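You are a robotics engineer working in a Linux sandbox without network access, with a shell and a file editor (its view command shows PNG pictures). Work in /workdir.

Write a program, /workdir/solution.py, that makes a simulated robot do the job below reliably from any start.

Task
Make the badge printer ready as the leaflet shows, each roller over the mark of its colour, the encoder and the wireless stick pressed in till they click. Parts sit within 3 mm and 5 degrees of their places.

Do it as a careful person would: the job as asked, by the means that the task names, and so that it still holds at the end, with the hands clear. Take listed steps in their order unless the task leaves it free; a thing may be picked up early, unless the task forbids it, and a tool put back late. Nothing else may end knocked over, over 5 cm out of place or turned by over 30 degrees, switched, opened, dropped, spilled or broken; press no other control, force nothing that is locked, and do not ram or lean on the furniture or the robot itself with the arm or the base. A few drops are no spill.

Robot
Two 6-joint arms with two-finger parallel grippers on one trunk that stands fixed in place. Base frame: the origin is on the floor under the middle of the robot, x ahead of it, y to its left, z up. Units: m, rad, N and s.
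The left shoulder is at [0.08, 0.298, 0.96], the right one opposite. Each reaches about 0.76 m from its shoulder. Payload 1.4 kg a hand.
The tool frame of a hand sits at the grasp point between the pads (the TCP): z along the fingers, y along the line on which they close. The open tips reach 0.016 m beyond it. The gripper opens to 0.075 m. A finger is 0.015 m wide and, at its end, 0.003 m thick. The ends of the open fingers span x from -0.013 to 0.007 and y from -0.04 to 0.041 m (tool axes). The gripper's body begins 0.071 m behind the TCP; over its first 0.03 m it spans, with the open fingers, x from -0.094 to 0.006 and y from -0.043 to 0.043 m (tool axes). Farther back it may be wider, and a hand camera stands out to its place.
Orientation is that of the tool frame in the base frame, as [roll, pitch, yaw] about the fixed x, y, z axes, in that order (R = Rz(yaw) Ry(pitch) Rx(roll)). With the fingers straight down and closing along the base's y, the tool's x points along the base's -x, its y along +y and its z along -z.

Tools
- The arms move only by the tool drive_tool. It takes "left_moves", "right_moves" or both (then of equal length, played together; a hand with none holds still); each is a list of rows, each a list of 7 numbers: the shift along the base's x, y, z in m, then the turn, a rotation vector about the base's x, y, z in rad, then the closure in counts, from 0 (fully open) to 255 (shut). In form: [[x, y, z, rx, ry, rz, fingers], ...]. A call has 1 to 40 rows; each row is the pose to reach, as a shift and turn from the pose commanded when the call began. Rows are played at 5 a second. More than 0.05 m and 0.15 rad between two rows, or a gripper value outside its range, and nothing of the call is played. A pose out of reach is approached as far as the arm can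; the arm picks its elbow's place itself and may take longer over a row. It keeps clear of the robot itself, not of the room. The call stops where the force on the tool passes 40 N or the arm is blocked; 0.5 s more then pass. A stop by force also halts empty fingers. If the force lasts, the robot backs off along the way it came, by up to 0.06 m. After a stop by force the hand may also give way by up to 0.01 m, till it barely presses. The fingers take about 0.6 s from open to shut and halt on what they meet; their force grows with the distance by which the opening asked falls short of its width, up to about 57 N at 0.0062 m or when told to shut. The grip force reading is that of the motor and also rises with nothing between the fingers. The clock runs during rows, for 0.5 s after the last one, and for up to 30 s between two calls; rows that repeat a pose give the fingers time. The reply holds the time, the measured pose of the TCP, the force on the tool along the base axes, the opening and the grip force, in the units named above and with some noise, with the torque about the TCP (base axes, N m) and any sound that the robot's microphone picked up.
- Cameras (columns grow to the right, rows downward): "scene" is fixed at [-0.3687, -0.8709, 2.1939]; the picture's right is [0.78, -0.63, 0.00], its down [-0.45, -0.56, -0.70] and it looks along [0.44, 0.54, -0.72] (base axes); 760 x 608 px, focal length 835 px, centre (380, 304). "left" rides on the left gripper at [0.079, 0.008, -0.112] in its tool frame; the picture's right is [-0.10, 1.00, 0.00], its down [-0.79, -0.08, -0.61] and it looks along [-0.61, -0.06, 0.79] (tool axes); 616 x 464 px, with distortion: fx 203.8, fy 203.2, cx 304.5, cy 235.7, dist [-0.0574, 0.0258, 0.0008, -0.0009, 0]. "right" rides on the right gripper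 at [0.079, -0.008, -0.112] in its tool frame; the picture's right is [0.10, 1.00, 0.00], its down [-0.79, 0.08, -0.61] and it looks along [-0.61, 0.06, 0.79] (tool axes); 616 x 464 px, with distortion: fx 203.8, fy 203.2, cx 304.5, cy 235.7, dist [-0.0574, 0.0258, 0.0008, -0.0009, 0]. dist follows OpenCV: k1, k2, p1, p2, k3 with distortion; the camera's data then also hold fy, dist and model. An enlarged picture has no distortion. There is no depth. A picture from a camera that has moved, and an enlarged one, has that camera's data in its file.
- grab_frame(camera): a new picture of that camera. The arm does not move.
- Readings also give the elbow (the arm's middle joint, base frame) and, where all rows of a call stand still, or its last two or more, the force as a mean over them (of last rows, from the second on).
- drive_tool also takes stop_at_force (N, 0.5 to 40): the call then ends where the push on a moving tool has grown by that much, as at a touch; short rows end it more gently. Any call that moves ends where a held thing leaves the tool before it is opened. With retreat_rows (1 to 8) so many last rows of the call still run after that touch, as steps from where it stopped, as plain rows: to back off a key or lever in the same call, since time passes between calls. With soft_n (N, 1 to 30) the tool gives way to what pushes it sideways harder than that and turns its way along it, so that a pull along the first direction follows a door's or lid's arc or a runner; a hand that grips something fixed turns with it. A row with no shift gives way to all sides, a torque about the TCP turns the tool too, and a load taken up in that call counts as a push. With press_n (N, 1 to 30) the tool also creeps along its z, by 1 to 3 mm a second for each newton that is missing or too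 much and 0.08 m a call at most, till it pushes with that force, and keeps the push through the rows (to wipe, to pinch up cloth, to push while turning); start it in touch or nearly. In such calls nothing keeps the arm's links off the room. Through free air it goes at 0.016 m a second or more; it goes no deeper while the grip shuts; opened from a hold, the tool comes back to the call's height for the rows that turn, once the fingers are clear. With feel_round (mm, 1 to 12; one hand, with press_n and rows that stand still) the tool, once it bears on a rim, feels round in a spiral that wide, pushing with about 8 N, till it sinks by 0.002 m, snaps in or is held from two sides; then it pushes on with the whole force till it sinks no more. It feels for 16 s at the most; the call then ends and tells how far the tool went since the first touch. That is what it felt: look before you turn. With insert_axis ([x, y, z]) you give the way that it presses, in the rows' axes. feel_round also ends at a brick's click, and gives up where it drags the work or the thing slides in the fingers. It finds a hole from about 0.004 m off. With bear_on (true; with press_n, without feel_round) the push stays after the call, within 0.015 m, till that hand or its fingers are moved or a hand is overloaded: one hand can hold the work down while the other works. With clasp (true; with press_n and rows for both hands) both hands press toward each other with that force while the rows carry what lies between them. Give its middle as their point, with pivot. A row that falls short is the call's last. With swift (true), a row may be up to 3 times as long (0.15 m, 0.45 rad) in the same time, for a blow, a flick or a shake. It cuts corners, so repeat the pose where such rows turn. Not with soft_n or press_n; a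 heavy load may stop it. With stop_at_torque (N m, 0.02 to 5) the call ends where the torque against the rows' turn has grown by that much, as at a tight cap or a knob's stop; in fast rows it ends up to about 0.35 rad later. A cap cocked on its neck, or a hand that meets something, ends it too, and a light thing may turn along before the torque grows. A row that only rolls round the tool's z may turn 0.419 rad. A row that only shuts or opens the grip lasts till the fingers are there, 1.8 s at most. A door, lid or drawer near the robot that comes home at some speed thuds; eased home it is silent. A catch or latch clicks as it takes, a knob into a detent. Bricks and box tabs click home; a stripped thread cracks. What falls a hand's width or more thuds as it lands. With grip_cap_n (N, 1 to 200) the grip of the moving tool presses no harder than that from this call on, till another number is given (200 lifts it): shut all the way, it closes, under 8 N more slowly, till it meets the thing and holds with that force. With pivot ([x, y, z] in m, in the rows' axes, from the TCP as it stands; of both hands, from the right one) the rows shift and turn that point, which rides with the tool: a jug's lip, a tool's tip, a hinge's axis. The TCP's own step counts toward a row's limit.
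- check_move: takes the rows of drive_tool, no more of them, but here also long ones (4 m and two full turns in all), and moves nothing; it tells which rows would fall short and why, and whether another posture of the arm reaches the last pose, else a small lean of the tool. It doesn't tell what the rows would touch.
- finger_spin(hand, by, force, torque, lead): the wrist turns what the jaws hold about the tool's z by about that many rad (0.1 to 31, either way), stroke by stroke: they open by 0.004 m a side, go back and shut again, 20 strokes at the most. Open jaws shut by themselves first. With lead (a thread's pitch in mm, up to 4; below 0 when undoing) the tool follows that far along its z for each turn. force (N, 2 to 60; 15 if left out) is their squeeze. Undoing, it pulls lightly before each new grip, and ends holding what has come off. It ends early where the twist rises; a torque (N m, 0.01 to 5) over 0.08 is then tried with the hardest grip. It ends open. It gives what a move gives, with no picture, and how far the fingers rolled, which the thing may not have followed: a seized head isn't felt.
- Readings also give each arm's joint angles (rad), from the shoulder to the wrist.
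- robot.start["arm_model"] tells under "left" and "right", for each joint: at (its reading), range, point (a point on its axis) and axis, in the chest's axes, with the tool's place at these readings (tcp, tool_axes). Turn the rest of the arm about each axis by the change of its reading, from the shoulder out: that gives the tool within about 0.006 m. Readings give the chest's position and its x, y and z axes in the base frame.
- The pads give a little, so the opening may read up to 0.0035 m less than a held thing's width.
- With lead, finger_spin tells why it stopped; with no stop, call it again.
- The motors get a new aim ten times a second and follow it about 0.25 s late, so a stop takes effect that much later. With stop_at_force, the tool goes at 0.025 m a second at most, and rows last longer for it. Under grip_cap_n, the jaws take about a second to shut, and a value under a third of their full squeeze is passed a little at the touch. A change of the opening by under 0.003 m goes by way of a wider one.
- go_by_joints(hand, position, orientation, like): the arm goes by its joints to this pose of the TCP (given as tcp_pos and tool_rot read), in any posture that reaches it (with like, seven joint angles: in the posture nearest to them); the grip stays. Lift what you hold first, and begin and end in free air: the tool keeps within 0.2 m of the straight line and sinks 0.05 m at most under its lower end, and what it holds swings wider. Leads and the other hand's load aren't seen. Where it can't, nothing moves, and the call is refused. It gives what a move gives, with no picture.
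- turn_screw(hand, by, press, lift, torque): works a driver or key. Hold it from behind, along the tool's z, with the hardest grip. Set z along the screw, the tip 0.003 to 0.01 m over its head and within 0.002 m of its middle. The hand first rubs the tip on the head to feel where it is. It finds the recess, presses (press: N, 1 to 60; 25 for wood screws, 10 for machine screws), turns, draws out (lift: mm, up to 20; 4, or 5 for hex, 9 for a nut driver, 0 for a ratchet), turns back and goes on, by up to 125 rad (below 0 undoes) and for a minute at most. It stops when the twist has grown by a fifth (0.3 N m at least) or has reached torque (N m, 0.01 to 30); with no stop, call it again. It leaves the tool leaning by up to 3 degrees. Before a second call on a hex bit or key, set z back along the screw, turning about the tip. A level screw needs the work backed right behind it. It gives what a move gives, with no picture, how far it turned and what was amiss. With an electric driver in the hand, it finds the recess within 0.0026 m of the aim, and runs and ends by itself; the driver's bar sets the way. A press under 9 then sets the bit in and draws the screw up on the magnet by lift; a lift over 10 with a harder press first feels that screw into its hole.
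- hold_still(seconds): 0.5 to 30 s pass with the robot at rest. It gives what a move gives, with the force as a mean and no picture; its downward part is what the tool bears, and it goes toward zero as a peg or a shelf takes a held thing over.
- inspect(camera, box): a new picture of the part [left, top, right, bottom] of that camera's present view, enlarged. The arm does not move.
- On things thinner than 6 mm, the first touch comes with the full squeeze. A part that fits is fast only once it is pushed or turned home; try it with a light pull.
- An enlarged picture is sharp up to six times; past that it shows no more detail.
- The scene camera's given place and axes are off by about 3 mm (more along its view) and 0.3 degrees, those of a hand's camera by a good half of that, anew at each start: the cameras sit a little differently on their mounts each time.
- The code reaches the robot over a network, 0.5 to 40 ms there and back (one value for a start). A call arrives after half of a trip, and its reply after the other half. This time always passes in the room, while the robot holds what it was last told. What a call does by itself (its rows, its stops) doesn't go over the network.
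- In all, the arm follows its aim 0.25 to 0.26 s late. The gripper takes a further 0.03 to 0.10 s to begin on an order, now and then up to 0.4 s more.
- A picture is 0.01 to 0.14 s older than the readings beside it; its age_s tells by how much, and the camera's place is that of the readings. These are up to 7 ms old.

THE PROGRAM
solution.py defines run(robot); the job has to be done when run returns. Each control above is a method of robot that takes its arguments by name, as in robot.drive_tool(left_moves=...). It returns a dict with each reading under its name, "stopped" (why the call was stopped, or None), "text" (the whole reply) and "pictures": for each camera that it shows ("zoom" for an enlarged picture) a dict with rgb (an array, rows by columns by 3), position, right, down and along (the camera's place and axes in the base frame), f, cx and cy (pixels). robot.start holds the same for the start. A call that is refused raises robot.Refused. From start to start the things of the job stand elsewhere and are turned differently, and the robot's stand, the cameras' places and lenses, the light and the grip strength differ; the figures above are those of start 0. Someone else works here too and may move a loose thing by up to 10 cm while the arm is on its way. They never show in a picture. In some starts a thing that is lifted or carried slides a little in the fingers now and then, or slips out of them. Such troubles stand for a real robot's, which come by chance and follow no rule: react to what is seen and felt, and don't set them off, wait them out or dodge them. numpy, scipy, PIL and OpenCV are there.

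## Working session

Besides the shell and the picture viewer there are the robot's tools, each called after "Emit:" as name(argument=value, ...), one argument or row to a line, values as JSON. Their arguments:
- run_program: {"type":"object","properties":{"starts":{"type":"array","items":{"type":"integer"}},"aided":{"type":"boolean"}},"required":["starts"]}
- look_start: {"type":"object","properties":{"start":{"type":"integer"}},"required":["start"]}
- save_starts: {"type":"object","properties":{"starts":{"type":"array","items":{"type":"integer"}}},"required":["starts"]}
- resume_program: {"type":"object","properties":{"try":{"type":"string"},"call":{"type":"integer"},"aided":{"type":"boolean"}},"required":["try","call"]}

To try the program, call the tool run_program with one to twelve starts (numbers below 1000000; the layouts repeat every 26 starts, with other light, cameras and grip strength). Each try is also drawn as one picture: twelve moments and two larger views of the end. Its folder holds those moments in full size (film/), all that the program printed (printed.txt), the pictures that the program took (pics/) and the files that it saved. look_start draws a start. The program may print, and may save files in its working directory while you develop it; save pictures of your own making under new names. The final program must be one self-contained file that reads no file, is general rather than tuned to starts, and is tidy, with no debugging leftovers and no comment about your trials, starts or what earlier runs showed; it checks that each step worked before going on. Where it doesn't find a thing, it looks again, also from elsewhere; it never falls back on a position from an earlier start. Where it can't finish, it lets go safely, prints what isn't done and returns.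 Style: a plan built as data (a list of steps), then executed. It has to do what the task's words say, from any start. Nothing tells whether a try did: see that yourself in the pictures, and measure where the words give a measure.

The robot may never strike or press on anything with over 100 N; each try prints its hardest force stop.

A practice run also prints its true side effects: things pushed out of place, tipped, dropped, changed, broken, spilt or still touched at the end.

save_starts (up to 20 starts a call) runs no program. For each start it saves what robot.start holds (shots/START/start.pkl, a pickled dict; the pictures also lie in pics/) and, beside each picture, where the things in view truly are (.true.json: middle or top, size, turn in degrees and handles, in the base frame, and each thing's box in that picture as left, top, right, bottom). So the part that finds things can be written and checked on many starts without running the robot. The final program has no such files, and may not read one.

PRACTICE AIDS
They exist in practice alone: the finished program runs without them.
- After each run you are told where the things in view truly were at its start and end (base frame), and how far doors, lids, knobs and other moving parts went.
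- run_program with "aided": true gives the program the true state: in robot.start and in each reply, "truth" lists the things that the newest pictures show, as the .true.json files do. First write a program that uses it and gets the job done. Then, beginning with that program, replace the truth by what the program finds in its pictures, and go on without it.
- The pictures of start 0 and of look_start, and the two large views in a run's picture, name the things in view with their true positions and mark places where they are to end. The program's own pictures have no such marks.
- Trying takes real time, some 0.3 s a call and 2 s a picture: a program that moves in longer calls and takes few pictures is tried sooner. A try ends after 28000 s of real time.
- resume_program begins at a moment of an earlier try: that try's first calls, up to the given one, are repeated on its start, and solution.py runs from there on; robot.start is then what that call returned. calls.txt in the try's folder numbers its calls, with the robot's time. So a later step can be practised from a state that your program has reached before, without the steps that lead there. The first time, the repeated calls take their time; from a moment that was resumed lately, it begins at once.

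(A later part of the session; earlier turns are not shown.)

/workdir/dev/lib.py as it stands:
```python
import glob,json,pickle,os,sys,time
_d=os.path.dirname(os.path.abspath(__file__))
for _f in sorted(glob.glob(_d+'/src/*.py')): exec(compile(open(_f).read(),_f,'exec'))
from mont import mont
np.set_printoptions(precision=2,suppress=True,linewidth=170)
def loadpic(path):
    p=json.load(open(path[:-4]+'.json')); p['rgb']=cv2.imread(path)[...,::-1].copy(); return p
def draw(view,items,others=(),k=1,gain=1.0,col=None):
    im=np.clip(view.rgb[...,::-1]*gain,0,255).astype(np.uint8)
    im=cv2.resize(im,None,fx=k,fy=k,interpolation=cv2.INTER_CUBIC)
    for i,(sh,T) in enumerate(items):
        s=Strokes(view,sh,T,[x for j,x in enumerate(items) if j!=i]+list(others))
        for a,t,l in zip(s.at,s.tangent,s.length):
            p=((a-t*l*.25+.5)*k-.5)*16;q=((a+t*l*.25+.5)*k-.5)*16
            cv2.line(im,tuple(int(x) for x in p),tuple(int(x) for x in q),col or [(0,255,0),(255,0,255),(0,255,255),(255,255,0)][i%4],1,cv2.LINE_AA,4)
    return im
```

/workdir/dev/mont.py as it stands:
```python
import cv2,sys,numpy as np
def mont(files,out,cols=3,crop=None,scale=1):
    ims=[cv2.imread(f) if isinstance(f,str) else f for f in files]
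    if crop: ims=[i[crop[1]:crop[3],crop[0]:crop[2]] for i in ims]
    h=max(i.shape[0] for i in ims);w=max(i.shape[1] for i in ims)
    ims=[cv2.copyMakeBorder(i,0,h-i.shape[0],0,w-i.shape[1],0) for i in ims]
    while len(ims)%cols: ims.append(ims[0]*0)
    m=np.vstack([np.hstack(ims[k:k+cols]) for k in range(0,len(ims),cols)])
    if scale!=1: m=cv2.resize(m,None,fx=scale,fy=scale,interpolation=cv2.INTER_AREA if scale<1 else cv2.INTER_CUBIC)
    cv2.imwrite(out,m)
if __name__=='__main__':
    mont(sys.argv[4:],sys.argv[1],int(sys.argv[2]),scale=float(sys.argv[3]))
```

```bash
cd /workdir/dev; sed -n 255,345p ../runs/036_start37/log.txt | cut -c1-200; python rv.py 036_start37 63 64 65 66 67 68
```

```text
PLAN encoder left cost8.5 w35 gap 47 skew20/0 tilt55d q[20 70 43 24 33 30] -> tilt55d q[ 13  49  82  36 -55 -70] to [478.2 506.3 740.0]  c151 1.3s
  l p28 dq[-3.5 -7.8 18.4 -19.5 15.1 72.4] miss[0.1 -0.0 0.1 -0.2 -0.5 -0.5] mm[-0.1 2.2 -0.2] gap46.9 t379 c152 
    pic57 encoder q0.41 n37 d[0.3 0.1 -0.4 0.1 -0.1 -1.0] sd[2.0 2.3 1.3 0.3 0.3 1.2]
    pic57 encoder q0.46 n40 d[1.3 -4.7 -2.2 0.4 -0.1 -1.3] sd[4.1 4.2 3.7 0.7 0.7 1.3]
    pic58 encoder q0.47 n11 d[0.0 0.0 -0.0 -0.0 0.0 -0.0] sd[0.2 0.4 0.3 0.3 0.2 0.3]
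    pic58 encoder q0.47 n11 d[0.0 0.0 -0.6 -0.3 -0.1 -0.1] sd[3.6 3.6 3.5 0.7 0.6 0.7]
  l p8 dq[0.0 4.4 -0.5 -3.2 1.3 1.5] miss[0.1 -0.4 0.3 -0.4 -0.1 0.3] mm[1.0 1.9 3.5] gap46.9 t382 c155 
    pic59 encoder q0.43 n39 d[0.1 1.1 -0.9 -0.5 0.0 0.1] sd[0.9 1.2 0.8 0.3 0.2 0.3]
    pic59 encoder q0.49 n44 d[0.1 1.0 -0.8 -0.9 -0.0 0.1] sd[3.6 3.7 3.6 0.7 0.6 0.7]
  l p5 dq[0.0 0.0 0.8 -0.5 0.0 -0.2] miss[0.0 0.1 -0.7 0.4 -0.0 0.1] mm[1.7 1.2 3.0] gap46.9 t383 c157 
  l p5 dq[0.0 0.0 0.6 -0.4 0.0 -0.4] miss[-0.0 -0.0 0.4 -0.2 -0.0 -0.2] mm[-1.3 -0.5 -2.1] gap46.9 t385 c158 
  l p8 dq[0.1 2.3 -0.8 -1.8 0.5 0.1] miss[-0.1 0.0 0.2 -0.0 -0.1 -0.0] mm[-1.0 -1.1 -1.8] gap46.9 t386 c159 
  l p5 dq[0.0 0.0 0.0 -0.5 0.0 0.0] miss[0.0 -0.1 0.1 0.4 0.0 0.0] mm[-1.4 -0.1 -0.7] gap46.9 t388 c160 
  l p5 dq[0.0 0.0 0.0 -0.4 0.0 0.0] miss[-0.0 -0.1 0.2 0.2 -0.1 -0.1] mm[-1.0 -0.5 -0.9] gap46.9 t390 c161 
  l p5 dq[0.0 0.0 0.0 -0.4 0.0 0.0] miss[0.0 0.0 -0.0 -0.3 0.1 0.0] mm[0.8 0.5 0.7] gap46.9 t391 c162 
  fingers 0.0 -> 33.3
  l p8 dq[0.0 -4.2 0.0 4.2 0.0 0.0] miss[0.0 0.1 -0.3 0.4 -0.0 -0.0] mm[-0.1 0.2 0.3] gap33.3 t396 c164 
    pic60 WIDE q0.45 n26 d[1.9 -4.2 -1.3 2.0 -0.4 -2.6] sd[2.2 8.1 7.0 12.0 5.0 5.0]
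    pic60 WIDE q0.55 n29 d[1.1 -8.4 -0.1 -2.4 0.2 -0.4] sd[3.5 7.6 7.0 11.4 6.2 5.0]
    pic61 encoder q0.46 n35 d[0.7 -3.3 -0.6 -1.3 -0.1 -0.1] sd[1.0 1.6 1.5 1.9 1.3 1.2]
    pic61 encoder q0.52 n39 d[0.9 -4.2 -1.3 2.3 0.2 -0.4] sd[1.8 4.4 4.1 6.6 2.7 1.2]
    pic61 encoder q0.52 n39 d[0.9 -4.3 -1.4 2.3 0.2 -0.4] sd[3.6 7.6 7.2 11.4 6.3 5.0]
RELEASE cost1.9 gap42 dropNone at[378.2 481.3 180.0] wanted [478.2 506.3 180.0]
  l p28 dq[-9.3 -26.1 45.7 39.2 -86.4 -135.9] miss[0.1 -0.2 0.9 -1.1 1.0 0.0] mm[-1.3 -2.2 -3.5] gap33.3 t408 c168 
    pic63 encoder q0.48 n35 d[-0.0 -0.1 -0.0 0.0 0.1 -0.1] sd[0.3 0.3 0.3 0.5 0.3 0.3]
    pic63 encoder q0.63 n46 d[0.2 -0.9 -0.7 3.3 0.3 -0.3] sd[1.8 4.4 4.2 6.6 2.7 1.2]
    pic63 encoder q0.63 n46 d[0.2 -0.9 -0.7 3.3 0.2 -0.4] sd[3.7 7.7 7.3 11.4 6.3 5.0]
  l p8 dq[0.0 2.3 -0.5 -1.6 -0.8 0.2] miss[0.0 -0.0 -0.5 -0.5 0.3 0.2] mm[5.0 0.2 0.6] gap33.3 t410 c171 
  l p4 dq[0.1 0.4 1.9 -2.5 -0.0 0.2] miss[-0.0 0.0 0.3 -0.4 -0.0 0.1] mm[-0.8 -0.1 -1.1] gap33.3 t413 c172 
  fingers 42.3 -> 42.2
  l p8 dq[0.1 -5.7 -1.2 6.8 -0.0 0.1] miss[-0.0 0.1 -0.0 -0.1 0.0 -0.1] mm[0.0 -0.0 -0.7] gap42.2 t417 c174 
    pic64 encoder q0.15 n11 d[1.6 4.4 0.1 0.1 -0.1 3.8] sd[4.7 4.6 1.2 0.3 0.3 4.0]
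    pic64 encoder q0.37 n31 d[0.0 11.9 -2.9 0.4 -0.7 5.5] sd[5.9 5.8 3.7 0.7 0.7 4.1]
PLAN encoder left cost1.4 w18 gap 36 tilt25d q[ 32  26 114  20   8  24] -> tilt25d q[-8 50 53 54 -5 -7] to [589.7 217.2 801.0]  c175 0.1s
  l p28 dq[20.3 -19.6 20.8 -36.1 59.9 128.7] miss[-0.1 0.2 0.2 -0.0 -0.5 -0.8] mm[-1.8 -0.7 -2.0] gap36.3 t424 c176 
    pic65 encoder q0.41 n26 d[-1.2 3.9 -1.4 0.3 -0.2 0.0] sd[3.2 3.3 1.2 0.3 0.3 0.8]
    pic65 encoder q0.46 n31 d[4.8 3.8 8.5 0.5 -0.2 0.1] sd[4.8 4.9 3.7 0.7 0.7 1.0]
    pic66 encoder q0.63 n11 d[0.0 -0.0 0.0 0.0 -0.0 0.0] sd[0.8 0.2 0.7 0.3 0.3 0.3]
  l p8 dq[-0.7 6.2 1.0 -7.3 0.8 -0.5] miss[0.2 0.2 0.4 -0.2 -0.0 -0.2] mm[-2.8 -0.6 -2.4] gap36.3 t427 c179 
    pic67 encoder q0.47 n28 d[0.7 -0.1 -1.3 0.0 -0.1 0.2] sd[1.0 0.9 0.9 0.3 0.3 0.3]
    pic67 encoder q0.48 n29 d[0.2 -0.1 -1.6 0.1 -0.0 0.3] sd[3.7 3.7 3.6 0.7 0.7 0.7]
  l p8 dq[-0.1 2.8 0.5 -3.6 -0.0 0.0] miss[0.2 0.1 -0.2 0.3 0.1 0.0] mm[-0.9 0.5 -0.4] gap36.3 t430 c181 
  fingers 0.0 -> 19.1
  l p8 dq[0.1 -5.8 -1.9 7.7 0.0 0.1] miss[-0.1 -0.0 -0.0 -0.0 -0.1 -0.1] mm[0.4 -0.3 0.2] gap19.1 t436 c183 
    pic68 encoder q0.35 n19 d[0.4 -0.7 0.4 0.0 -0.1 -0.7] sd[1.6 0.9 1.5 1.2 2.0 1.2]
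    pic68 encoder q0.41 n23 d[-2.0 -0.7 4.2 -0.1 10.5 -0.7] sd[4.6 0.9 4.0 1.2 7.0 1.2]
    pic68 encoder q0.42 n24 d[8.9 -0.7 5.2 -0.1 -2.3 -0.5] sd[8.1 2.2 7.0 5.0 12.0 5.0]
RELEASE cost0.9 gap22 drop0.003 at[589.5 217.6 178.3] wanted [589.7 217.2 178.3]
  l p28 dq[-39.8 28.9 -63.4 32.1 -13.7 -30.3] miss[-0.1 -0.2 0.5 -0.4 -0.1 -0.2] mm[-0.3 -1.1 -0.4] gap19.1 t442 c185 REL[-0.4 -1.1 30.8 0.1 -0.1 -179.9]
    pic69 encoder q0.33 n12 d[0.0 -0.1 -0.0 -0.0 0.0 -0.0] sd[0.3 0.2 0.3 0.3 0.5 0.3]
    pic69 encoder q0.38 n14 d[-4.3 -0.1 2.1 -0.3 10.0 -0.3] sd[4.6 0.9 4.0 1.2 7.0 1.2]
    pic69 encoder q0.47 n19 d[9.6 -0.2 5.3 -0.5 -2.5 0.7] sd[8.0 2.2 7.0 5.0 12.0 5.0]
    pic69 ? q0.56 n305 d[-0.3 -0.9 0.4 -0.2 -0.0 0.0] sd[1.3 1.8 1.2 0.3 0.3 0.3]
  l p8 dq[0.1 0.9 2.3 -3.2 0.2 0.0] miss[-0.1 -0.1 -0.2 0.0 0.3 -0.0] mm[0.8 -2.3 2.0] gap19.1 t444 c187 REL[0.9 -2.5 15.1 -0.4 0.6 179.8]
    pic70 encoder q0.22 n8 d[-0.0 -0.0 0.1 0.0 0.1 -0.0] sd[0.3 0.2 0.3 0.3 0.5 0.3]
    pic70 encoder q0.34 n15 d[8.1 0.2 4.7 0.1 -2.0 0.1] sd[4.6 0.9 4.0 1.2 7.0 1.2]
    pic70 encoder q0.35 n15 d[8.5 0.2 4.9 0.0 -2.1 0.1] sd[8.0 2.2 7.0 5.0 12.0 5.0]
    pic70 ? q0.48 n255 d[-0.3 -0.4 -0.1 -0.0 0.1 -0.0] sd[0.7 1.1 0.6 0.2 0.2 0.2]
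    pic70 ? q0.49 n256 d[-0.4 -0.4 -0.1 -0.0 0.1 -0.0] sd[3.7 3.8 3.6 0.6 0.6 0.6]
  l p5 dq[0.0 1.0 0.0 -2.3 -0.9 0.0] miss[-0.1 -0.1 -0.0 -0.2 -0.1 -0.0] mm[0.8 -1.0 1.0] gap19.1 t447 c189 REL[2.3 -1.3 14.1 0.1 0.5 -179.8]
  l p5 dq[0.0 0.0 0.0 0.0 0.0 0.8] miss[-0.1 0.0 -0.1 0.0 -0.1 -0.1] mm[0.1 -0.5 0.2] gap19.1 t448 c190 REL[2.4 -1.0 14.3 -0.1 -1.1 179.5]
  l p5 dq[0.0 0.2 0.0 0.0 0.0 0.5] miss[-0.0 -0.0 -0.1 0.1 0.0 -0.0] mm[0.0 -0.1 0.4] gap19.1 t450 c191 REL[1.9 -0.5 12.8 0.2 -1.5 179.1]
    pic71 encoder q0.29 n11 d[0.0 0.0 0.1 -0.0 0.0 0.0] sd[0.3 0.2 0.3 0.3 0.5 0.3]
    pic71 encoder q0.31 n13 d[0.7 -0.1 0.5 -0.2 0.0 0.0] sd[4.4 0.9 4.1 1.2 7.0 1.2]
    pic71 encoder q0.30 n12 d[0.7 -0.1 0.5 -0.4 0.0 0.1] sd[7.6 2.1 7.2 5.0 12.0 5.0]
    pic71 ? q0.48 n247 d[-0.3 -1.3 -0.2 0.1 0.1 -0.2] sd[0.8 1.4 0.8 0.2 0.2 0.2]
    pic71 ? q0.48 n248 d[-0.3 -1.3 -0.2 0.1 0.1 -0.2] sd[3.7 3.9 3.6 0.6 0.6 0.6]
  l p5 dq[0.0 0.0 0.0 0.0 0.0 -1.0] miss[-0.1 -0.1 0.1 -0.1 0.0 -0.1] mm[-0.1 -0.6 0.2] gap19.1 t452 c193 REL[2.0 -0.9 13.2 -0.0 0.6 -179.8]
  l p5 dq[0.0 0.0 0.0 0.0 0.0 0.6] miss[0.0 0.0 -0.1 -0.0 0.1 0.0] mm[0.3 0.1 0.1] gap19.1 t454 c194 REL[2.3 -0.2 13.3 -0.0 -0.9 179.6]
    pic72 encoder q0.33 n13 d[0.1 0.0 -0.0 0.0 -0.1 -0.0] sd[0.3 0.2 0.3 0.3 0.5 0.3]
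    pic72 encoder q0.35 n14 d[0.9 0.1 0.3 0.2 -0.5 -0.2] sd[4.4 0.9 4.1 1.2 7.0 1.2]
    pic72 encoder q0.35 n14 d[0.9 0.1 0.4 0.3 -0.5 -0.3] sd[7.6 2.1 7.2 5.0 12.0 5.0]
    pic72 ? q0.47 n239 d[0.0 -0.6 0.0 -0.0 -0.0 -0.1] sd[0.7 1.3 0.7 0.2 0.2 0.2]
    pic72 ? q0.48 n240 d[0.0 -0.6 0.0 -0.0 -0.0 -0.1] sd[3.7 3.9 3.6 0.6 0.6 0.6]
  l p5 dq[0.0 0.0 0.0 0.0 0.0 -0.5] miss[-0.1 0.0 -0.1 0.1 0.0 0.2] mm[0.0 -0.4 0.1] gap19.1 t455 c196 REL[2.2 -0.6 13.4 0.3 -0.6 180.0]
  l p5 dq[0.0 0.0 0.0 0.0 0.0 0.3] miss[-0.1 -0.0 0.0 -0.0 -0.1 -0.1] mm[-0.1 -0.3 -0.0] gap19.1 t457 c197 REL[2.1 -0.6 13.3 0.2 -1.0 179.8]
  l p5 dq[0.0 0.0 0.0 0.0 0.0 0.2] miss[0.0 0.0 -0.0 0.0 0.0 0.2] mm[0.2 0.3 0.1] gap19.1 t458 c198 REL[2.3 -0.0 13.4 0.2 -1.2 179.4]
    pic73 encoder q0.36 n14 d[0.0 -0.0 0.0 -0.0 -0.1 -0.0] sd[0.3 0.2 0.3 0.3 0.5 0.3]
    pic73 encoder q0.36 n14 d[0.8 -0.1 0.4 -0.1 -0.3 -0.1] sd[4.4 0.9 4.1 1.2 7.0 1.2]
    pic73 encoder q0.36 n15 d[1.0 -0.1 0.5 -0.2 -0.4 -0.1] sd[7.6 2.1 7.2 5.0 12.0 5.0]
    pic73 ? q0.48 n244 d[-0.1 -0.5 -0.1 0.0 0.0 -0.0] sd[0.7 1.4 0.7 0.2 0.2 0.2]
    pic73 ? q0.48 n245 d[-0.1 -0.5 -0.1 0.0 0.0 -0.0] sd[3.7 3.9 3.6 0.6 0.6 0.6]
  l p5 dq[0.0 0.0 0.0 0.0 0.0 -0.8] miss[0.0 -0.0 0.0 -0.0 0.0 0.0] mm[0.1 -0.0 0.1] gap19.1 t460 c200 REL[2.4 -0.3 13.6 -0.3 0.6 -179.9]
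    pic74 encoder q0.34 n14 d[0.1 -0.0 -0.0 0.0 -0.1 0.0] sd[0.3 0.2 0.3 0.3 0.5 0.3]
    pic74 encoder q0.33 n13 d[0.6 -0.1 0.3 -0.1 -0.3 0.2] sd[4.4 0.9 4.1 1.2 7.0 1.2]
    pic74 encoder q0.33 n13 d[0.8 -0.2 0.3 -0.2 -0.3 0.3] sd[7.6 2.1 7.2 5.0 12.0 5.0]
    pic74 ? q0.48 n245 d[-0.0 -0.2 -0.0 -0.0 -0.0 0.0] sd[0.6 1.1 0.6 0.1 0.1 0.2]
    pic74 ? q0.48 n245 d[-0.0 -0.2 -0.0 -0.0 -0.0 0.1] sd[3.7 3.8 3.5 0.6 0.6 0.6]
  l p4 dq[0.0 1.2 0.0 0.0 0.0 0.0] miss[0.0 -0.9 -0.0 -0.0 0.0 0.0] mm[2.3 -0.4 8.2] gap19.1 t463 c202 REL[1.9 -0.0 11.2 -0.7 0.6 -179.9]
  l p8 push10 dq[-0.0 0.1 0.2 -0.4 -0.0 -0.0] miss[-0.1 -0.2 0.0 -0.2 -0.1 -0.0] mm[0.8 -0.7 1.8] gap19.1 t466 c203 REL[2.9 -0.7 11.0 -0.2 0.6 -179.9]
  l p8 dq[0.0 -0.4 -0.7 1.1 0.0 0.0] miss[0.1 0.2 -0.0 0.2 0.1 0.0] mm[-0.8 0.5 -1.3] gap19.1 t468 c204 REL[2.0 -0.3 15.7 -0.7 0.6 -179.9]
```

View /workdir/dev/ov.png

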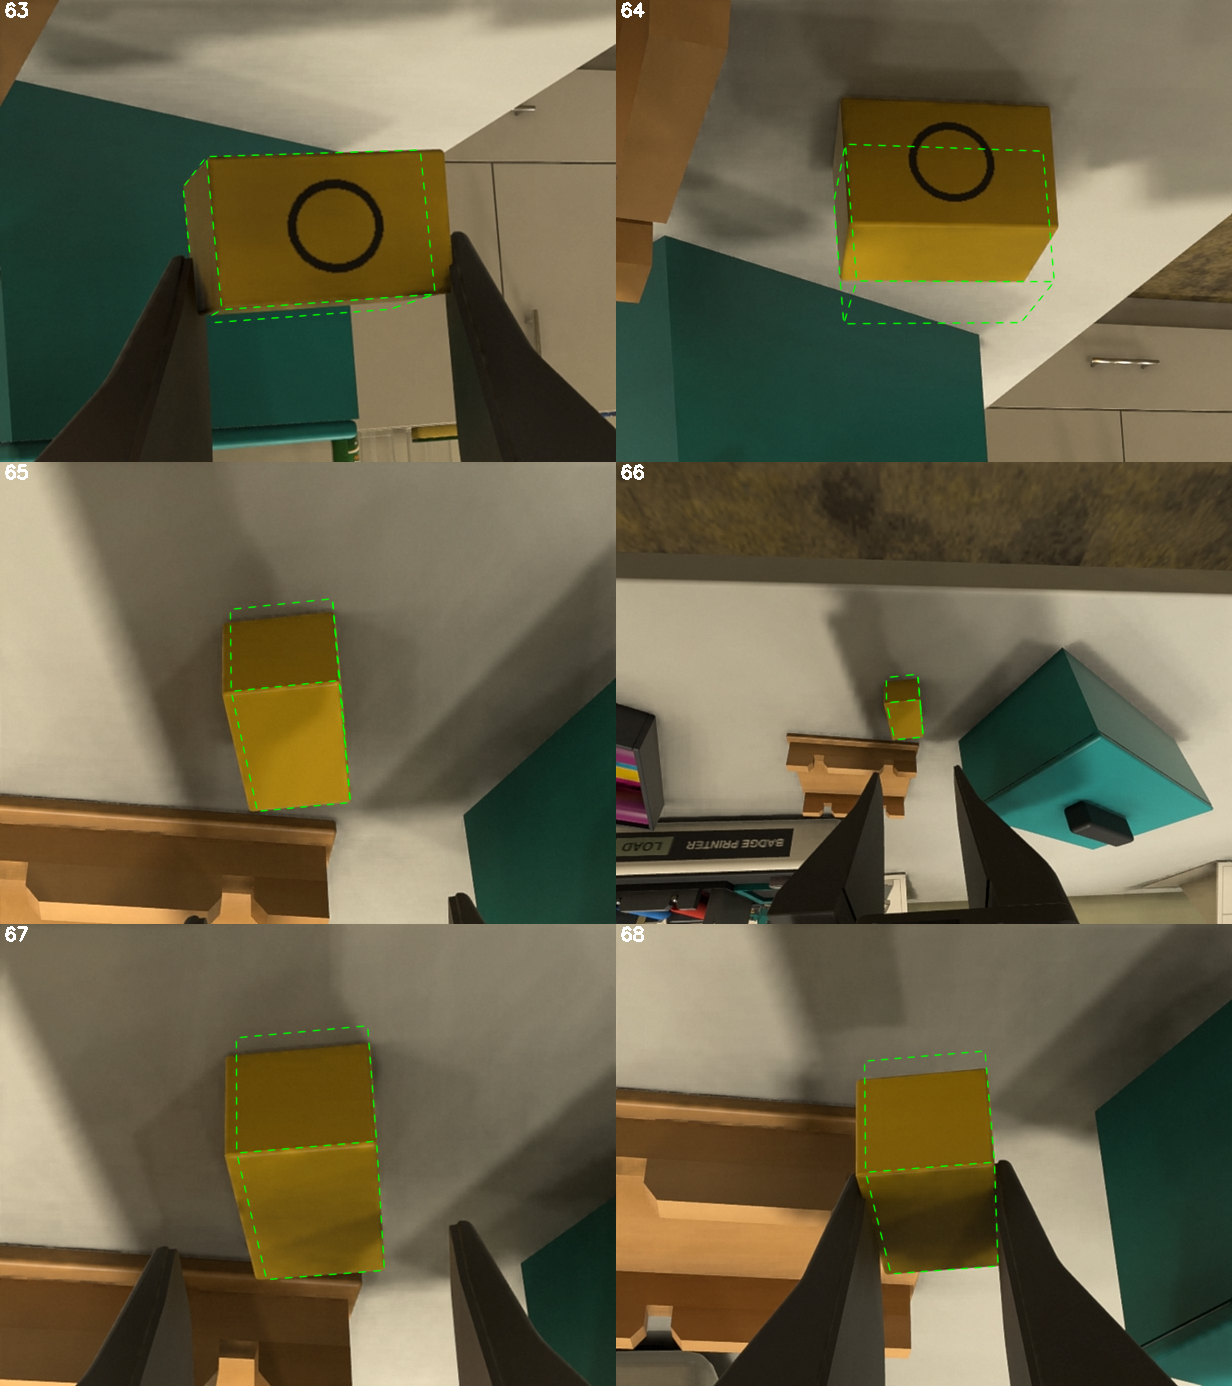

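```bash
cd /workdir/dev; python rv.py 036_start37 56 57 59 60r 61 62r
```

```text
(no output)
```

View /workdir/dev/ov.png

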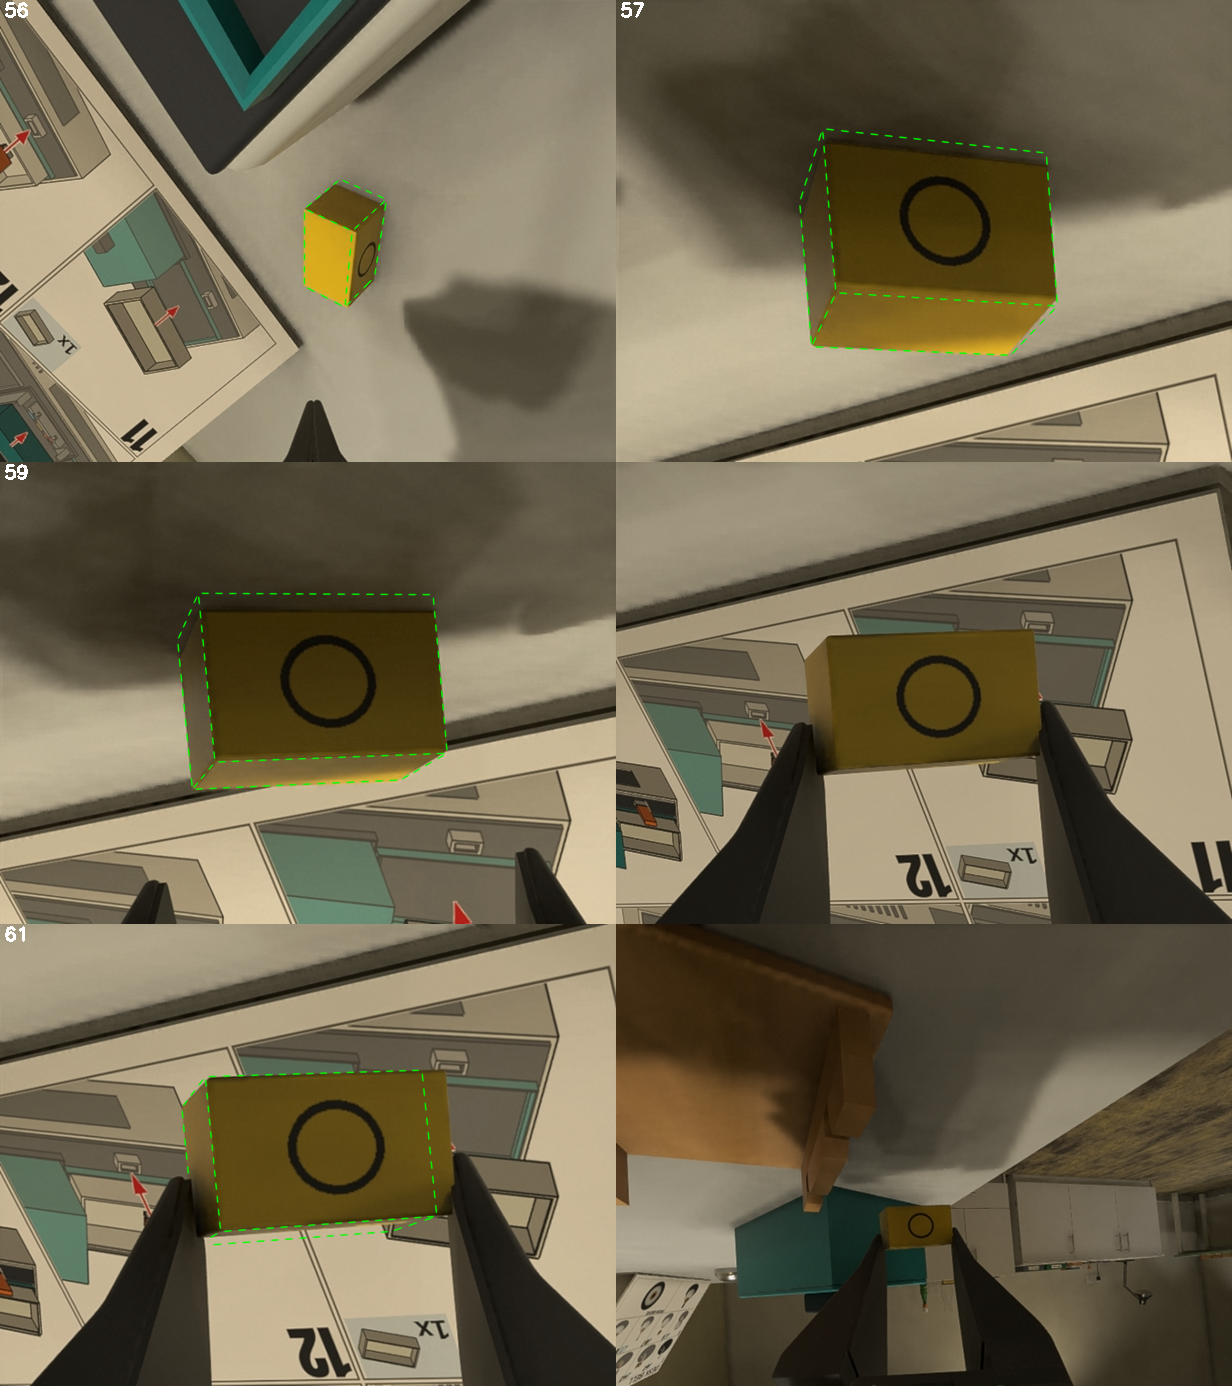

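```bash
cd /workdir/dev; sed -n 175,254p ../runs/036_start37/log.txt | grep -a -v "^  l p5" | cut -c1-170; python rv.py 036_start37 42 46 50 51 54 55
```

```text
SHOVE encoder left top from [695.1 310.7 49.5] to [700.6 340.2 50.1] at [6.8 0.0 20.0] tilt38 [ 2. 72. 29. 44.  7. 41.] c98 13s
  l p28 dq[13.3 18.1 -18.7 -11.3 12.4 51.2] miss[0.1 0.1 1.9 -0.4 -0.7 -0.9] mm[-7.3 2.5 -12.6] gap0.0 t264 c99 
    pic39 ? q0.55 n143 d[0.8 0.6 1.5 -0.2 0.1 -0.5] sd[1.3 1.8 1.3 0.3 0.3 0.3]
    pic40 encoder q0.78 n4 d[1.1 2.5 -0.1 0.0 0.0 0.1] sd[3.4 3.5 0.6 0.2 0.2 1.1]
  l p8 dq[0.0 2.6 0.4 -4.6 1.1 1.2] miss[0.0 0.1 -0.4 0.3 0.0 0.2] mm[0.4 0.3 0.5] gap0.0 t266 c102 
  l p8 dq[-0.0 0.3 0.8 -1.1 -0.1 -0.2] miss[0.0 0.0 0.1 -0.3 0.1 -0.8] mm[0.6 -0.3 0.1] gap0.0 t268 c104 
  l p4 dq[-0.0 0.2 0.1 -0.1 -0.1 0.7] miss[0.0 0.5 -0.4 0.3 -0.2 -0.0] mm[-0.8 0.7 -3.2] gap0.0 t270 c105 
  l p4 dq[2.9 3.4 -7.4 4.1 2.0 2.4] miss[0.3 0.1 0.5 -0.4 -0.0 0.3] mm[-1.0 3.0 -3.6] gap0.0 t274 c106 
  l p8 dq[0.0 -0.2 -0.2 0.4 0.0 0.0] miss[-0.0 -0.7 -0.2 -0.3 0.3 0.1] mm[4.4 -0.9 10.1] gap0.0 t276 c107 
  l p28 dq[0.1 -4.8 -3.4 6.9 0.0 0.0] miss[-0.1 0.5 -1.7 0.4 -0.2 -0.1] mm[3.4 -0.2 5.1] gap0.0 t278 c108 
    pic42 WIDE q0.66 n23 d[30.5 12.4 -2.0 0.2 0.1 -0.2] sd[13.4 13.6 1.3 0.3 0.3 12.0]
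    pic42 WIDE q0.66 n23 d[17.5 4.9 -2.0 0.2 0.1 -0.6] sd[13.4 13.6 1.3 0.3 0.3 12.0]
    pic42 WIDE q0.66 n23 d[4.5 -2.5 -1.9 0.2 0.1 -0.9] sd[13.4 13.7 1.3 0.3 0.3 12.0]
    pic42 encoder q0.72 n25 d[0.1 -0.6 -0.7 0.1 0.0 -0.1] sd[6.0 6.5 1.3 0.3 0.3 5.0]
SHOVED [706.2 341.8 49.1]
SHOVE encoder left top from [706.2 341.8 49.1] to [696.5 370.1 50.1] at [6.8 0.0 20.0] tilt34 [  5.  75.  23.  54. -18. -91.] c109 9s
  l p28 dq[-0.7 1.7 3.6 4.1 -27.6 -135.3] miss[0.1 -0.1 0.5 -0.4 -0.4 -0.5] mm[-0.2 2.3 -0.9] gap0.0 t296 c111 
    pic43 ? q0.54 n84 d[1.7 1.5 -0.3 0.1 -0.1 0.2] sd[1.5 1.8 1.4 0.3 0.3 0.3]
    pic43 ? q0.54 n84 d[1.7 1.8 -0.6 0.2 -0.2 0.2] sd[4.2 4.2 4.2 0.7 0.7 0.7]
    pic44 encoder q0.49 n38 d[-3.9 -0.1 -0.9 0.1 0.1 0.0] sd[1.5 1.7 0.6 0.2 0.3 0.8]
    pic44 encoder q0.52 n40 d[-3.3 0.1 -1.5 0.3 -0.3 -0.0] sd[3.9 4.0 3.6 0.6 0.7 1.0]
    pic45 encoder q0.44 n9 d[-0.0 0.0 -0.0 0.0 -0.0 -0.0] sd[0.3 0.2 0.4 0.2 0.2 0.2]
    pic45 encoder q0.46 n10 d[0.5 0.3 -0.9 0.1 -0.1 -0.1] sd[3.6 3.6 3.5 0.6 0.6 0.6]
  l p8 dq[-0.3 1.7 4.3 -5.8 0.1 0.1] miss[0.1 -0.0 -0.1 -0.2 -0.1 -0.1] mm[1.2 1.3 1.4] gap0.0 t299 c115 
    pic46 encoder q0.46 n39 d[-0.8 0.6 -0.8 0.1 -0.2 0.0] sd[1.1 1.0 0.8 0.2 0.2 0.3]
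    pic46 encoder q0.49 n42 d[-0.6 0.7 -0.9 0.2 -0.5 0.0] sd[3.7 3.7 3.6 0.6 0.6 0.7]
  l p8 dq[-0.2 0.1 1.2 -1.9 -0.6 0.2] miss[-0.0 0.4 -0.5 0.3 -0.4 0.2] mm[-0.5 1.3 -1.9] gap0.0 t302 c118 
  l p4 dq[-0.1 0.3 -0.3 -0.0 -0.1 1.3] miss[0.0 -0.1 0.2 0.1 -0.0 0.1] mm[-1.0 0.1 -0.7] gap0.0 t307 c121 
  l p4 dq[3.0 -3.5 7.2 -4.6 1.5 2.5] miss[0.0 -0.1 0.3 0.1 0.4 0.2] mm[-1.4 -1.1 -1.3] gap0.0 t311 c122 
  l p8 dq[0.0 -0.3 -0.1 0.4 0.0 0.0] miss[-0.0 -0.4 0.3 -0.1 0.0 0.0] mm[0.2 -0.3 2.4] gap0.0 t313 c123 
  l p28 dq[0.1 -4.0 -5.8 9.8 0.0 0.1] miss[-0.1 0.1 0.2 0.2 -0.1 -0.1] mm[-1.6 -0.9 -2.4] gap0.0 t316 c124 
    pic47 WIDE q0.45 n15 d[15.6 23.7 -0.3 0.1 -0.0 1.2] sd[13.3 13.4 1.3 0.3 0.3 12.0]
    pic47 WIDE q0.47 n16 d[7.9 10.7 -0.1 0.1 -0.0 0.8] sd[13.3 13.4 1.2 0.3 0.3 12.0]
    pic47 WIDE q0.47 n16 d[0.3 -2.2 -0.1 0.1 -0.0 0.3] sd[13.3 13.4 1.2 0.3 0.3 12.0]
    pic47 encoder q0.44 n15 d[0.3 0.1 -0.3 0.1 -0.0 0.0] sd[5.8 6.1 1.2 0.3 0.3 5.0]
    pic47 encoder q0.44 n15 d[0.9 0.2 -1.0 0.2 -0.3 -0.0] sd[6.8 7.1 3.7 0.7 0.7 5.1]
SHOVED [696.6 366.9 50.5]
SHOVE encoder left top from [696.6 366.9 50.5] to [701.6 396.4 51.0] at [6.8 0.0 20.0] tilt34 [  7.  72.  30.  50. -18. -91.] c125 7s
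  l p28 dq[-0.4 2.6 -0.8 -1.7 -1.7 -2.5] miss[-0.1 -0.1 0.3 -0.0 -0.5 -0.6] mm[-0.4 0.9 -0.2] gap0.0 t327 c126 
    pic48 ? q0.56 n85 d[-0.5 0.3 -0.0 0.1 -0.0 0.1] sd[1.3 1.7 1.2 0.3 0.3 0.3]
    pic49 encoder q0.50 n39 d[-1.6 -1.4 -0.2 0.1 0.0 0.2] sd[1.5 1.3 0.6 0.2 0.2 0.8]
    pic49 encoder q0.48 n38 d[-0.2 -1.0 -1.5 0.2 -0.8 0.1] sd[3.9 3.8 3.5 0.6 0.6 1.0]
    pic50 encoder q0.43 n9 d[-0.0 -0.0 -0.0 0.0 -0.0 -0.0] sd[0.3 0.2 0.4 0.2 0.2 0.2]
    pic50 encoder q0.46 n10 d[0.3 0.0 -0.5 0.1 -0.1 -0.1] sd[3.6 3.6 3.5 0.6 0.6 0.6]
  l p8 dq[-0.3 2.6 2.7 -5.3 0.1 0.2] miss[0.0 -0.3 0.1 0.2 0.4 0.3] mm[-0.3 -1.2 1.9] gap0.0 t330 c130 
    pic51 encoder q0.45 n38 d[0.2 1.3 -0.4 0.0 -0.2 0.2] sd[1.0 1.0 0.8 0.2 0.2 0.3]
    pic51 encoder q0.49 n41 d[0.5 1.3 -0.6 -0.0 -0.5 0.2] sd[3.7 3.7 3.6 0.6 0.6 0.7]
  l p8 dq[-0.0 0.4 0.9 -1.5 0.2 0.1] miss[0.1 -0.3 0.7 -0.2 0.0 0.3] mm[-1.9 0.4 -1.2] gap0.0 t334 c133 
  l p4 dq[-0.1 0.5 -0.5 -0.1 -0.2 1.0] miss[0.1 -0.1 0.3 0.1 0.1 0.0] mm[-1.4 0.5 -0.8] gap0.0 t338 c136 
  l p4 dq[2.9 3.9 -7.7 2.9 1.4 2.6] miss[0.1 0.1 -0.2 0.2 0.4 0.2] mm[-0.7 -0.1 -1.1] gap0.0 t342 c137 
  l p8 dq[0.0 -0.3 -0.2 0.4 0.0 0.0] miss[-0.0 -0.1 -0.8 0.0 0.0 -0.0] mm[4.0 -0.1 6.9] gap0.0 t344 c138 
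  l p28 dq[0.1 -4.0 -5.2 8.5 0.0 0.0] miss[-0.1 -0.3 0.2 -0.6 0.1 0.0] mm[2.2 -0.6 3.5] gap0.0 t347 c139 
    pic52 WIDE q0.23 n8 d[21.2 11.0 0.1 0.0 -0.0 0.4] sd[13.3 13.3 1.2 0.3 0.3 12.0]
    pic52 WIDE q0.54 n19 d[18.7 3.5 0.3 0.0 -0.0 1.1] sd[13.3 13.4 1.2 0.3 0.3 12.0]
    pic52 WIDE q0.55 n19 d[5.6 -4.0 0.3 0.0 0.0 0.7] sd[13.3 13.4 1.2 0.3 0.3 12.0]
    pic52 encoder q0.51 n18 d[-0.0 0.0 0.0 0.0 0.0 -0.2] sd[5.7 5.9 1.2 0.3 0.3 5.0]
    pic52 encoder q0.52 n18 d[-0.2 -0.0 0.3 0.1 0.1 -0.1] sd[6.7 6.9 3.7 0.7 0.7 5.1]
SHOVED [708.2 396.7 51.9]
SHOVE encoder left top from [708.2 396.7 51.9] to [682.2 461.4 54.2] at [6.8 0.0 20.0] tilt44 [ 17.  78.  25.  38.  13. -49.] c140 3s
  l p28 dq[7.2 2.6 6.2 -17.8 29.9 39.7] miss[0.1 0.3 0.3 0.4 -0.8 -0.5] mm[-2.8 2.1 -6.3] gap0.0 t355 c141 
    pic53 ? q0.64 n101 d[-0.8 1.2 0.2 0.1 0.1 -0.1] sd[1.4 1.7 1.5 0.3 0.3 0.3]
    pic54 encoder q0.73 n24 d[-1.3 0.4 -0.3 -0.0 -0.0 -0.5] sd[1.6 1.5 0.6 0.2 0.2 0.8]
  l p8 dq[-0.0 2.9 1.1 -4.7 1.1 1.0] miss[0.0 0.2 -0.2 0.4 -0.1 0.2] mm[-0.8 0.7 -1.3] gap0.0 t358 c144 
  l p8 dq[-0.1 0.4 0.3 -0.9 0.1 -0.2] miss[0.1 0.3 -0.6 0.6 -0.0 -0.0] mm[-0.3 1.0 -0.6] gap0.0 t359 c146 
  l p4 dq[-0.1 0.0 0.6 -0.9 0.0 0.0] miss[0.1 -0.4 0.2 0.6 -0.0 -0.1] mm[-1.6 0.8 1.5] gap0.0 t361 c147 
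  l p4 dq[6.9 -0.2 0.7 0.9 4.6 5.7] miss[0.1 1.1 0.5 2.5 -0.2 0.6] mm[-13.9 -3.7 -20.4] gap0.0 t366 c148 
  l p8 dq[0.0 -0.4 0.1 0.3 0.0 0.0] miss[-0.0 0.2 0.1 -0.4 0.3 0.1] mm[0.2 -1.0 -1.7] gap0.0 t368 c149 
  l p28 dq[0.0 -5.7 -2.2 8.0 0.0 0.0] miss[-0.1 0.1 -0.4 0.1 -0.0 -0.2] mm[0.9 -0.7 0.5] gap0.0 t370 c150 
    pic56 WIDE q0.28 n10 d[8.8 42.1 -0.3 0.0 -0.0 -7.6] sd[13.2 13.3 1.3 0.3 0.3 12.0]
    pic56 WIDE q0.47 n17 d[-2.3 11.4 -0.3 0.0 -0.0 -7.9] sd[13.2 13.3 1.3 0.3 0.3 12.0]
    pic56 WIDE q0.47 n16 d[-20.9 -17.9 -0.0 -0.0 -0.0 -8.9] sd[13.2 13.3 1.3 0.3 0.3 12.0]
    pic56 encoder q0.50 n17 d[0.1 -0.1 -0.1 0.0 0.0 -0.3] sd[5.5 5.8 1.3 0.3 0.3 5.0]
    pic56 encoder q0.50 n17 d[0.1 -0.1 -0.2 0.0 0.1 -0.5] sd[6.6 6.8 3.7 0.7 0.7 5.0]
SHOVED [684.4 433.5 44.5]
```

View /workdir/dev/ov.png

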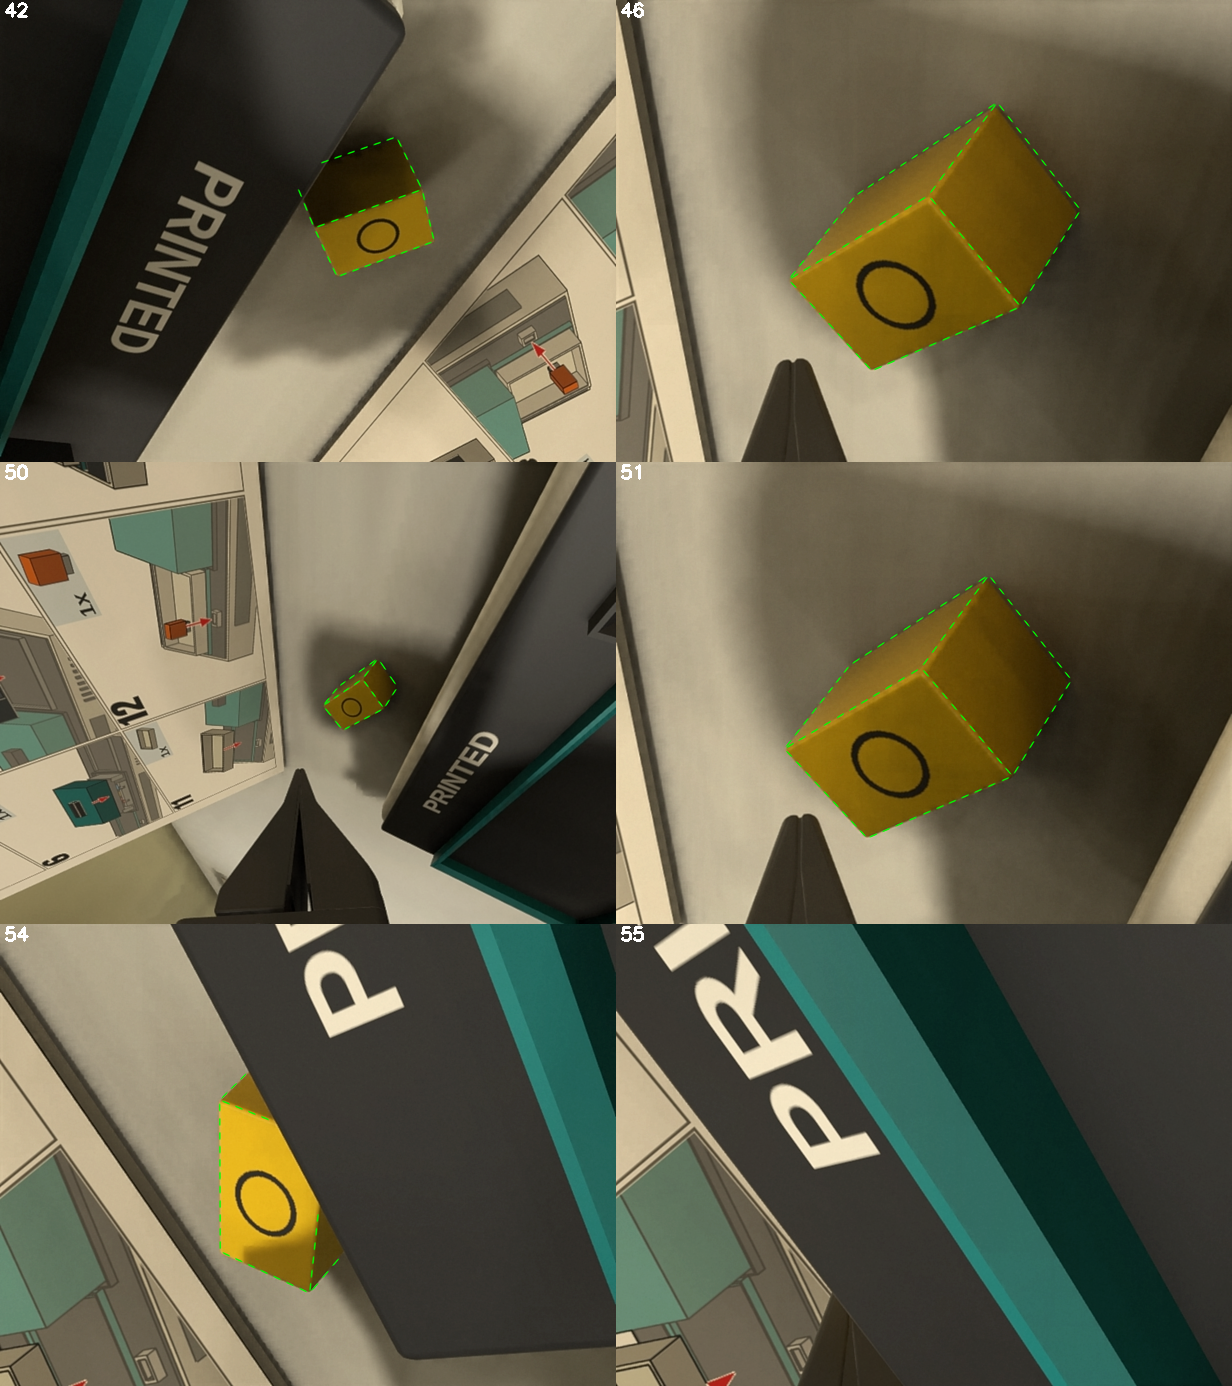

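```bash
cd /workdir/dev; cp -r src src_bak9; cat lib.py | head -40; cat t53.py; ls ../runs | wc -l; ls ../runs | sed -n '60,200p' | tr '\n' ' '
```

```text
import glob,json,pickle,os,sys,time
_d=os.path.dirname(os.path.abspath(__file__))
for _f in sorted(glob.glob(_d+'/src/*.py')): exec(compile(open(_f).read(),_f,'exec'))
from mont import mont
np.set_printoptions(precision=2,suppress=True,linewidth=170)
def loadpic(path):
    p=json.load(open(path[:-4]+'.json')); p['rgb']=cv2.imread(path)[...,::-1].copy(); return p
def draw(view,items,others=(),k=1,gain=1.0,col=None):
    im=np.clip(view.rgb[...,::-1]*gain,0,255).astype(np.uint8)
    im=cv2.resize(im,None,fx=k,fy=k,interpolation=cv2.INTER_CUBIC)
    for i,(sh,T) in enumerate(items):
        s=Strokes(view,sh,T,[x for j,x in enumerate(items) if j!=i]+list(others))
        for a,t,l in zip(s.at,s.tangent,s.length):
            p=((a-t*l*.25+.5)*k-.5)*16;q=((a+t*l*.25+.5)*k-.5)*16
            cv2.line(im,tuple(int(x) for x in p),tuple(int(x) for x in q),col or [(0,255,0),(255,0,255),(0,255,255),(255,255,0)][i%4],1,cv2.LINE_AA,4)
    return im
from sim import *
def solve(b,p):
    o=''; seat=p.seat(); t0=time.time()
    for leg in range(4):
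        m=plan_move(p,b.arms,b.things(),b.ground)
        if m is None: o+='FAIL'; break
        p.pose=m.target.pose; seated=m.target.drop is not None
        o+='%s%.1f w%d %s>%s'%(m.arm.name[0].upper(),m.cost,m.met_width/MM+.5,descr(m,m.source.pose@m.met),descr(m,m.target.pose@m.held))+' up%d'%np.argmax(np.abs(m.target.pose[2,:3]))+' skew'*int(m.met_width!=m.held_width)
        if seated: break
        o+=' + '
    return o+' %.0fs'%(time.time()-t0)
def at_turn(s,name):
    b=world(s); part=b.parts[name]
    for p in b.parts.values():
        if p is part: break
        p.pose=p.seat()
    part.fall(); return b,part
if __name__=='__main__':
  if sys.argv[1]=='known':
    b,p=at_turn(7,'feed roller'); p.pose=flat(.509,-.118+.012,.751,87*DEG); print(b.holders[1].pose[:2,3],b.printer.pose[:2,3]); p.pose[0,3]=b.printer.pose[0,3]-.079; print(solve(b,p))
    b,p=at_turn(4,'card stack'); p.pose=flat(.379,-.239,.767,0)@spin(1,np.pi/2)@frame((0,0,-.01)); print(solve(b,p))
  else:
    name=sys.argv[1]; rng=np.random.default_rng(1)
    for s in map(int,sys.argv[2:]):
        b,p=at_turn(s,name); home=p.pose; spots=free_spots(p,b.things(),b.ground)
        if p.tumbles: spots=spots[np.abs(spots[:,2,2])<.5]
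        spots=spots[norm(spots[:,:2,3]-home[:2,3],axis=1)<.12]
        for k in rng.choice(len(spots),3):
            p.pose=spots[k]; print(s,name,np.round(p.pose[:2,3],2),'up',np.round(p.pose[2,:3]),'z->%d'%(np.arctan2(p.pose[1,2],p.pose[0,2])/DEG),solve(b,p),flush=True)
91
023_start61 023_start64 024_start59 024_start60 024_start63 024_start67 025_start8 026_start8 027_start80 027_start85 027_start86 027_start89 028_start111 028_start115 028_start20 028_start21 029_start22 029_start23 029_start24 029_start25 031_start21 031_start23 032_start21 032_start49 033_start16 034_start42 035_start16 035_start42 036_start33 036_start34 036_start37 036_start41 
```

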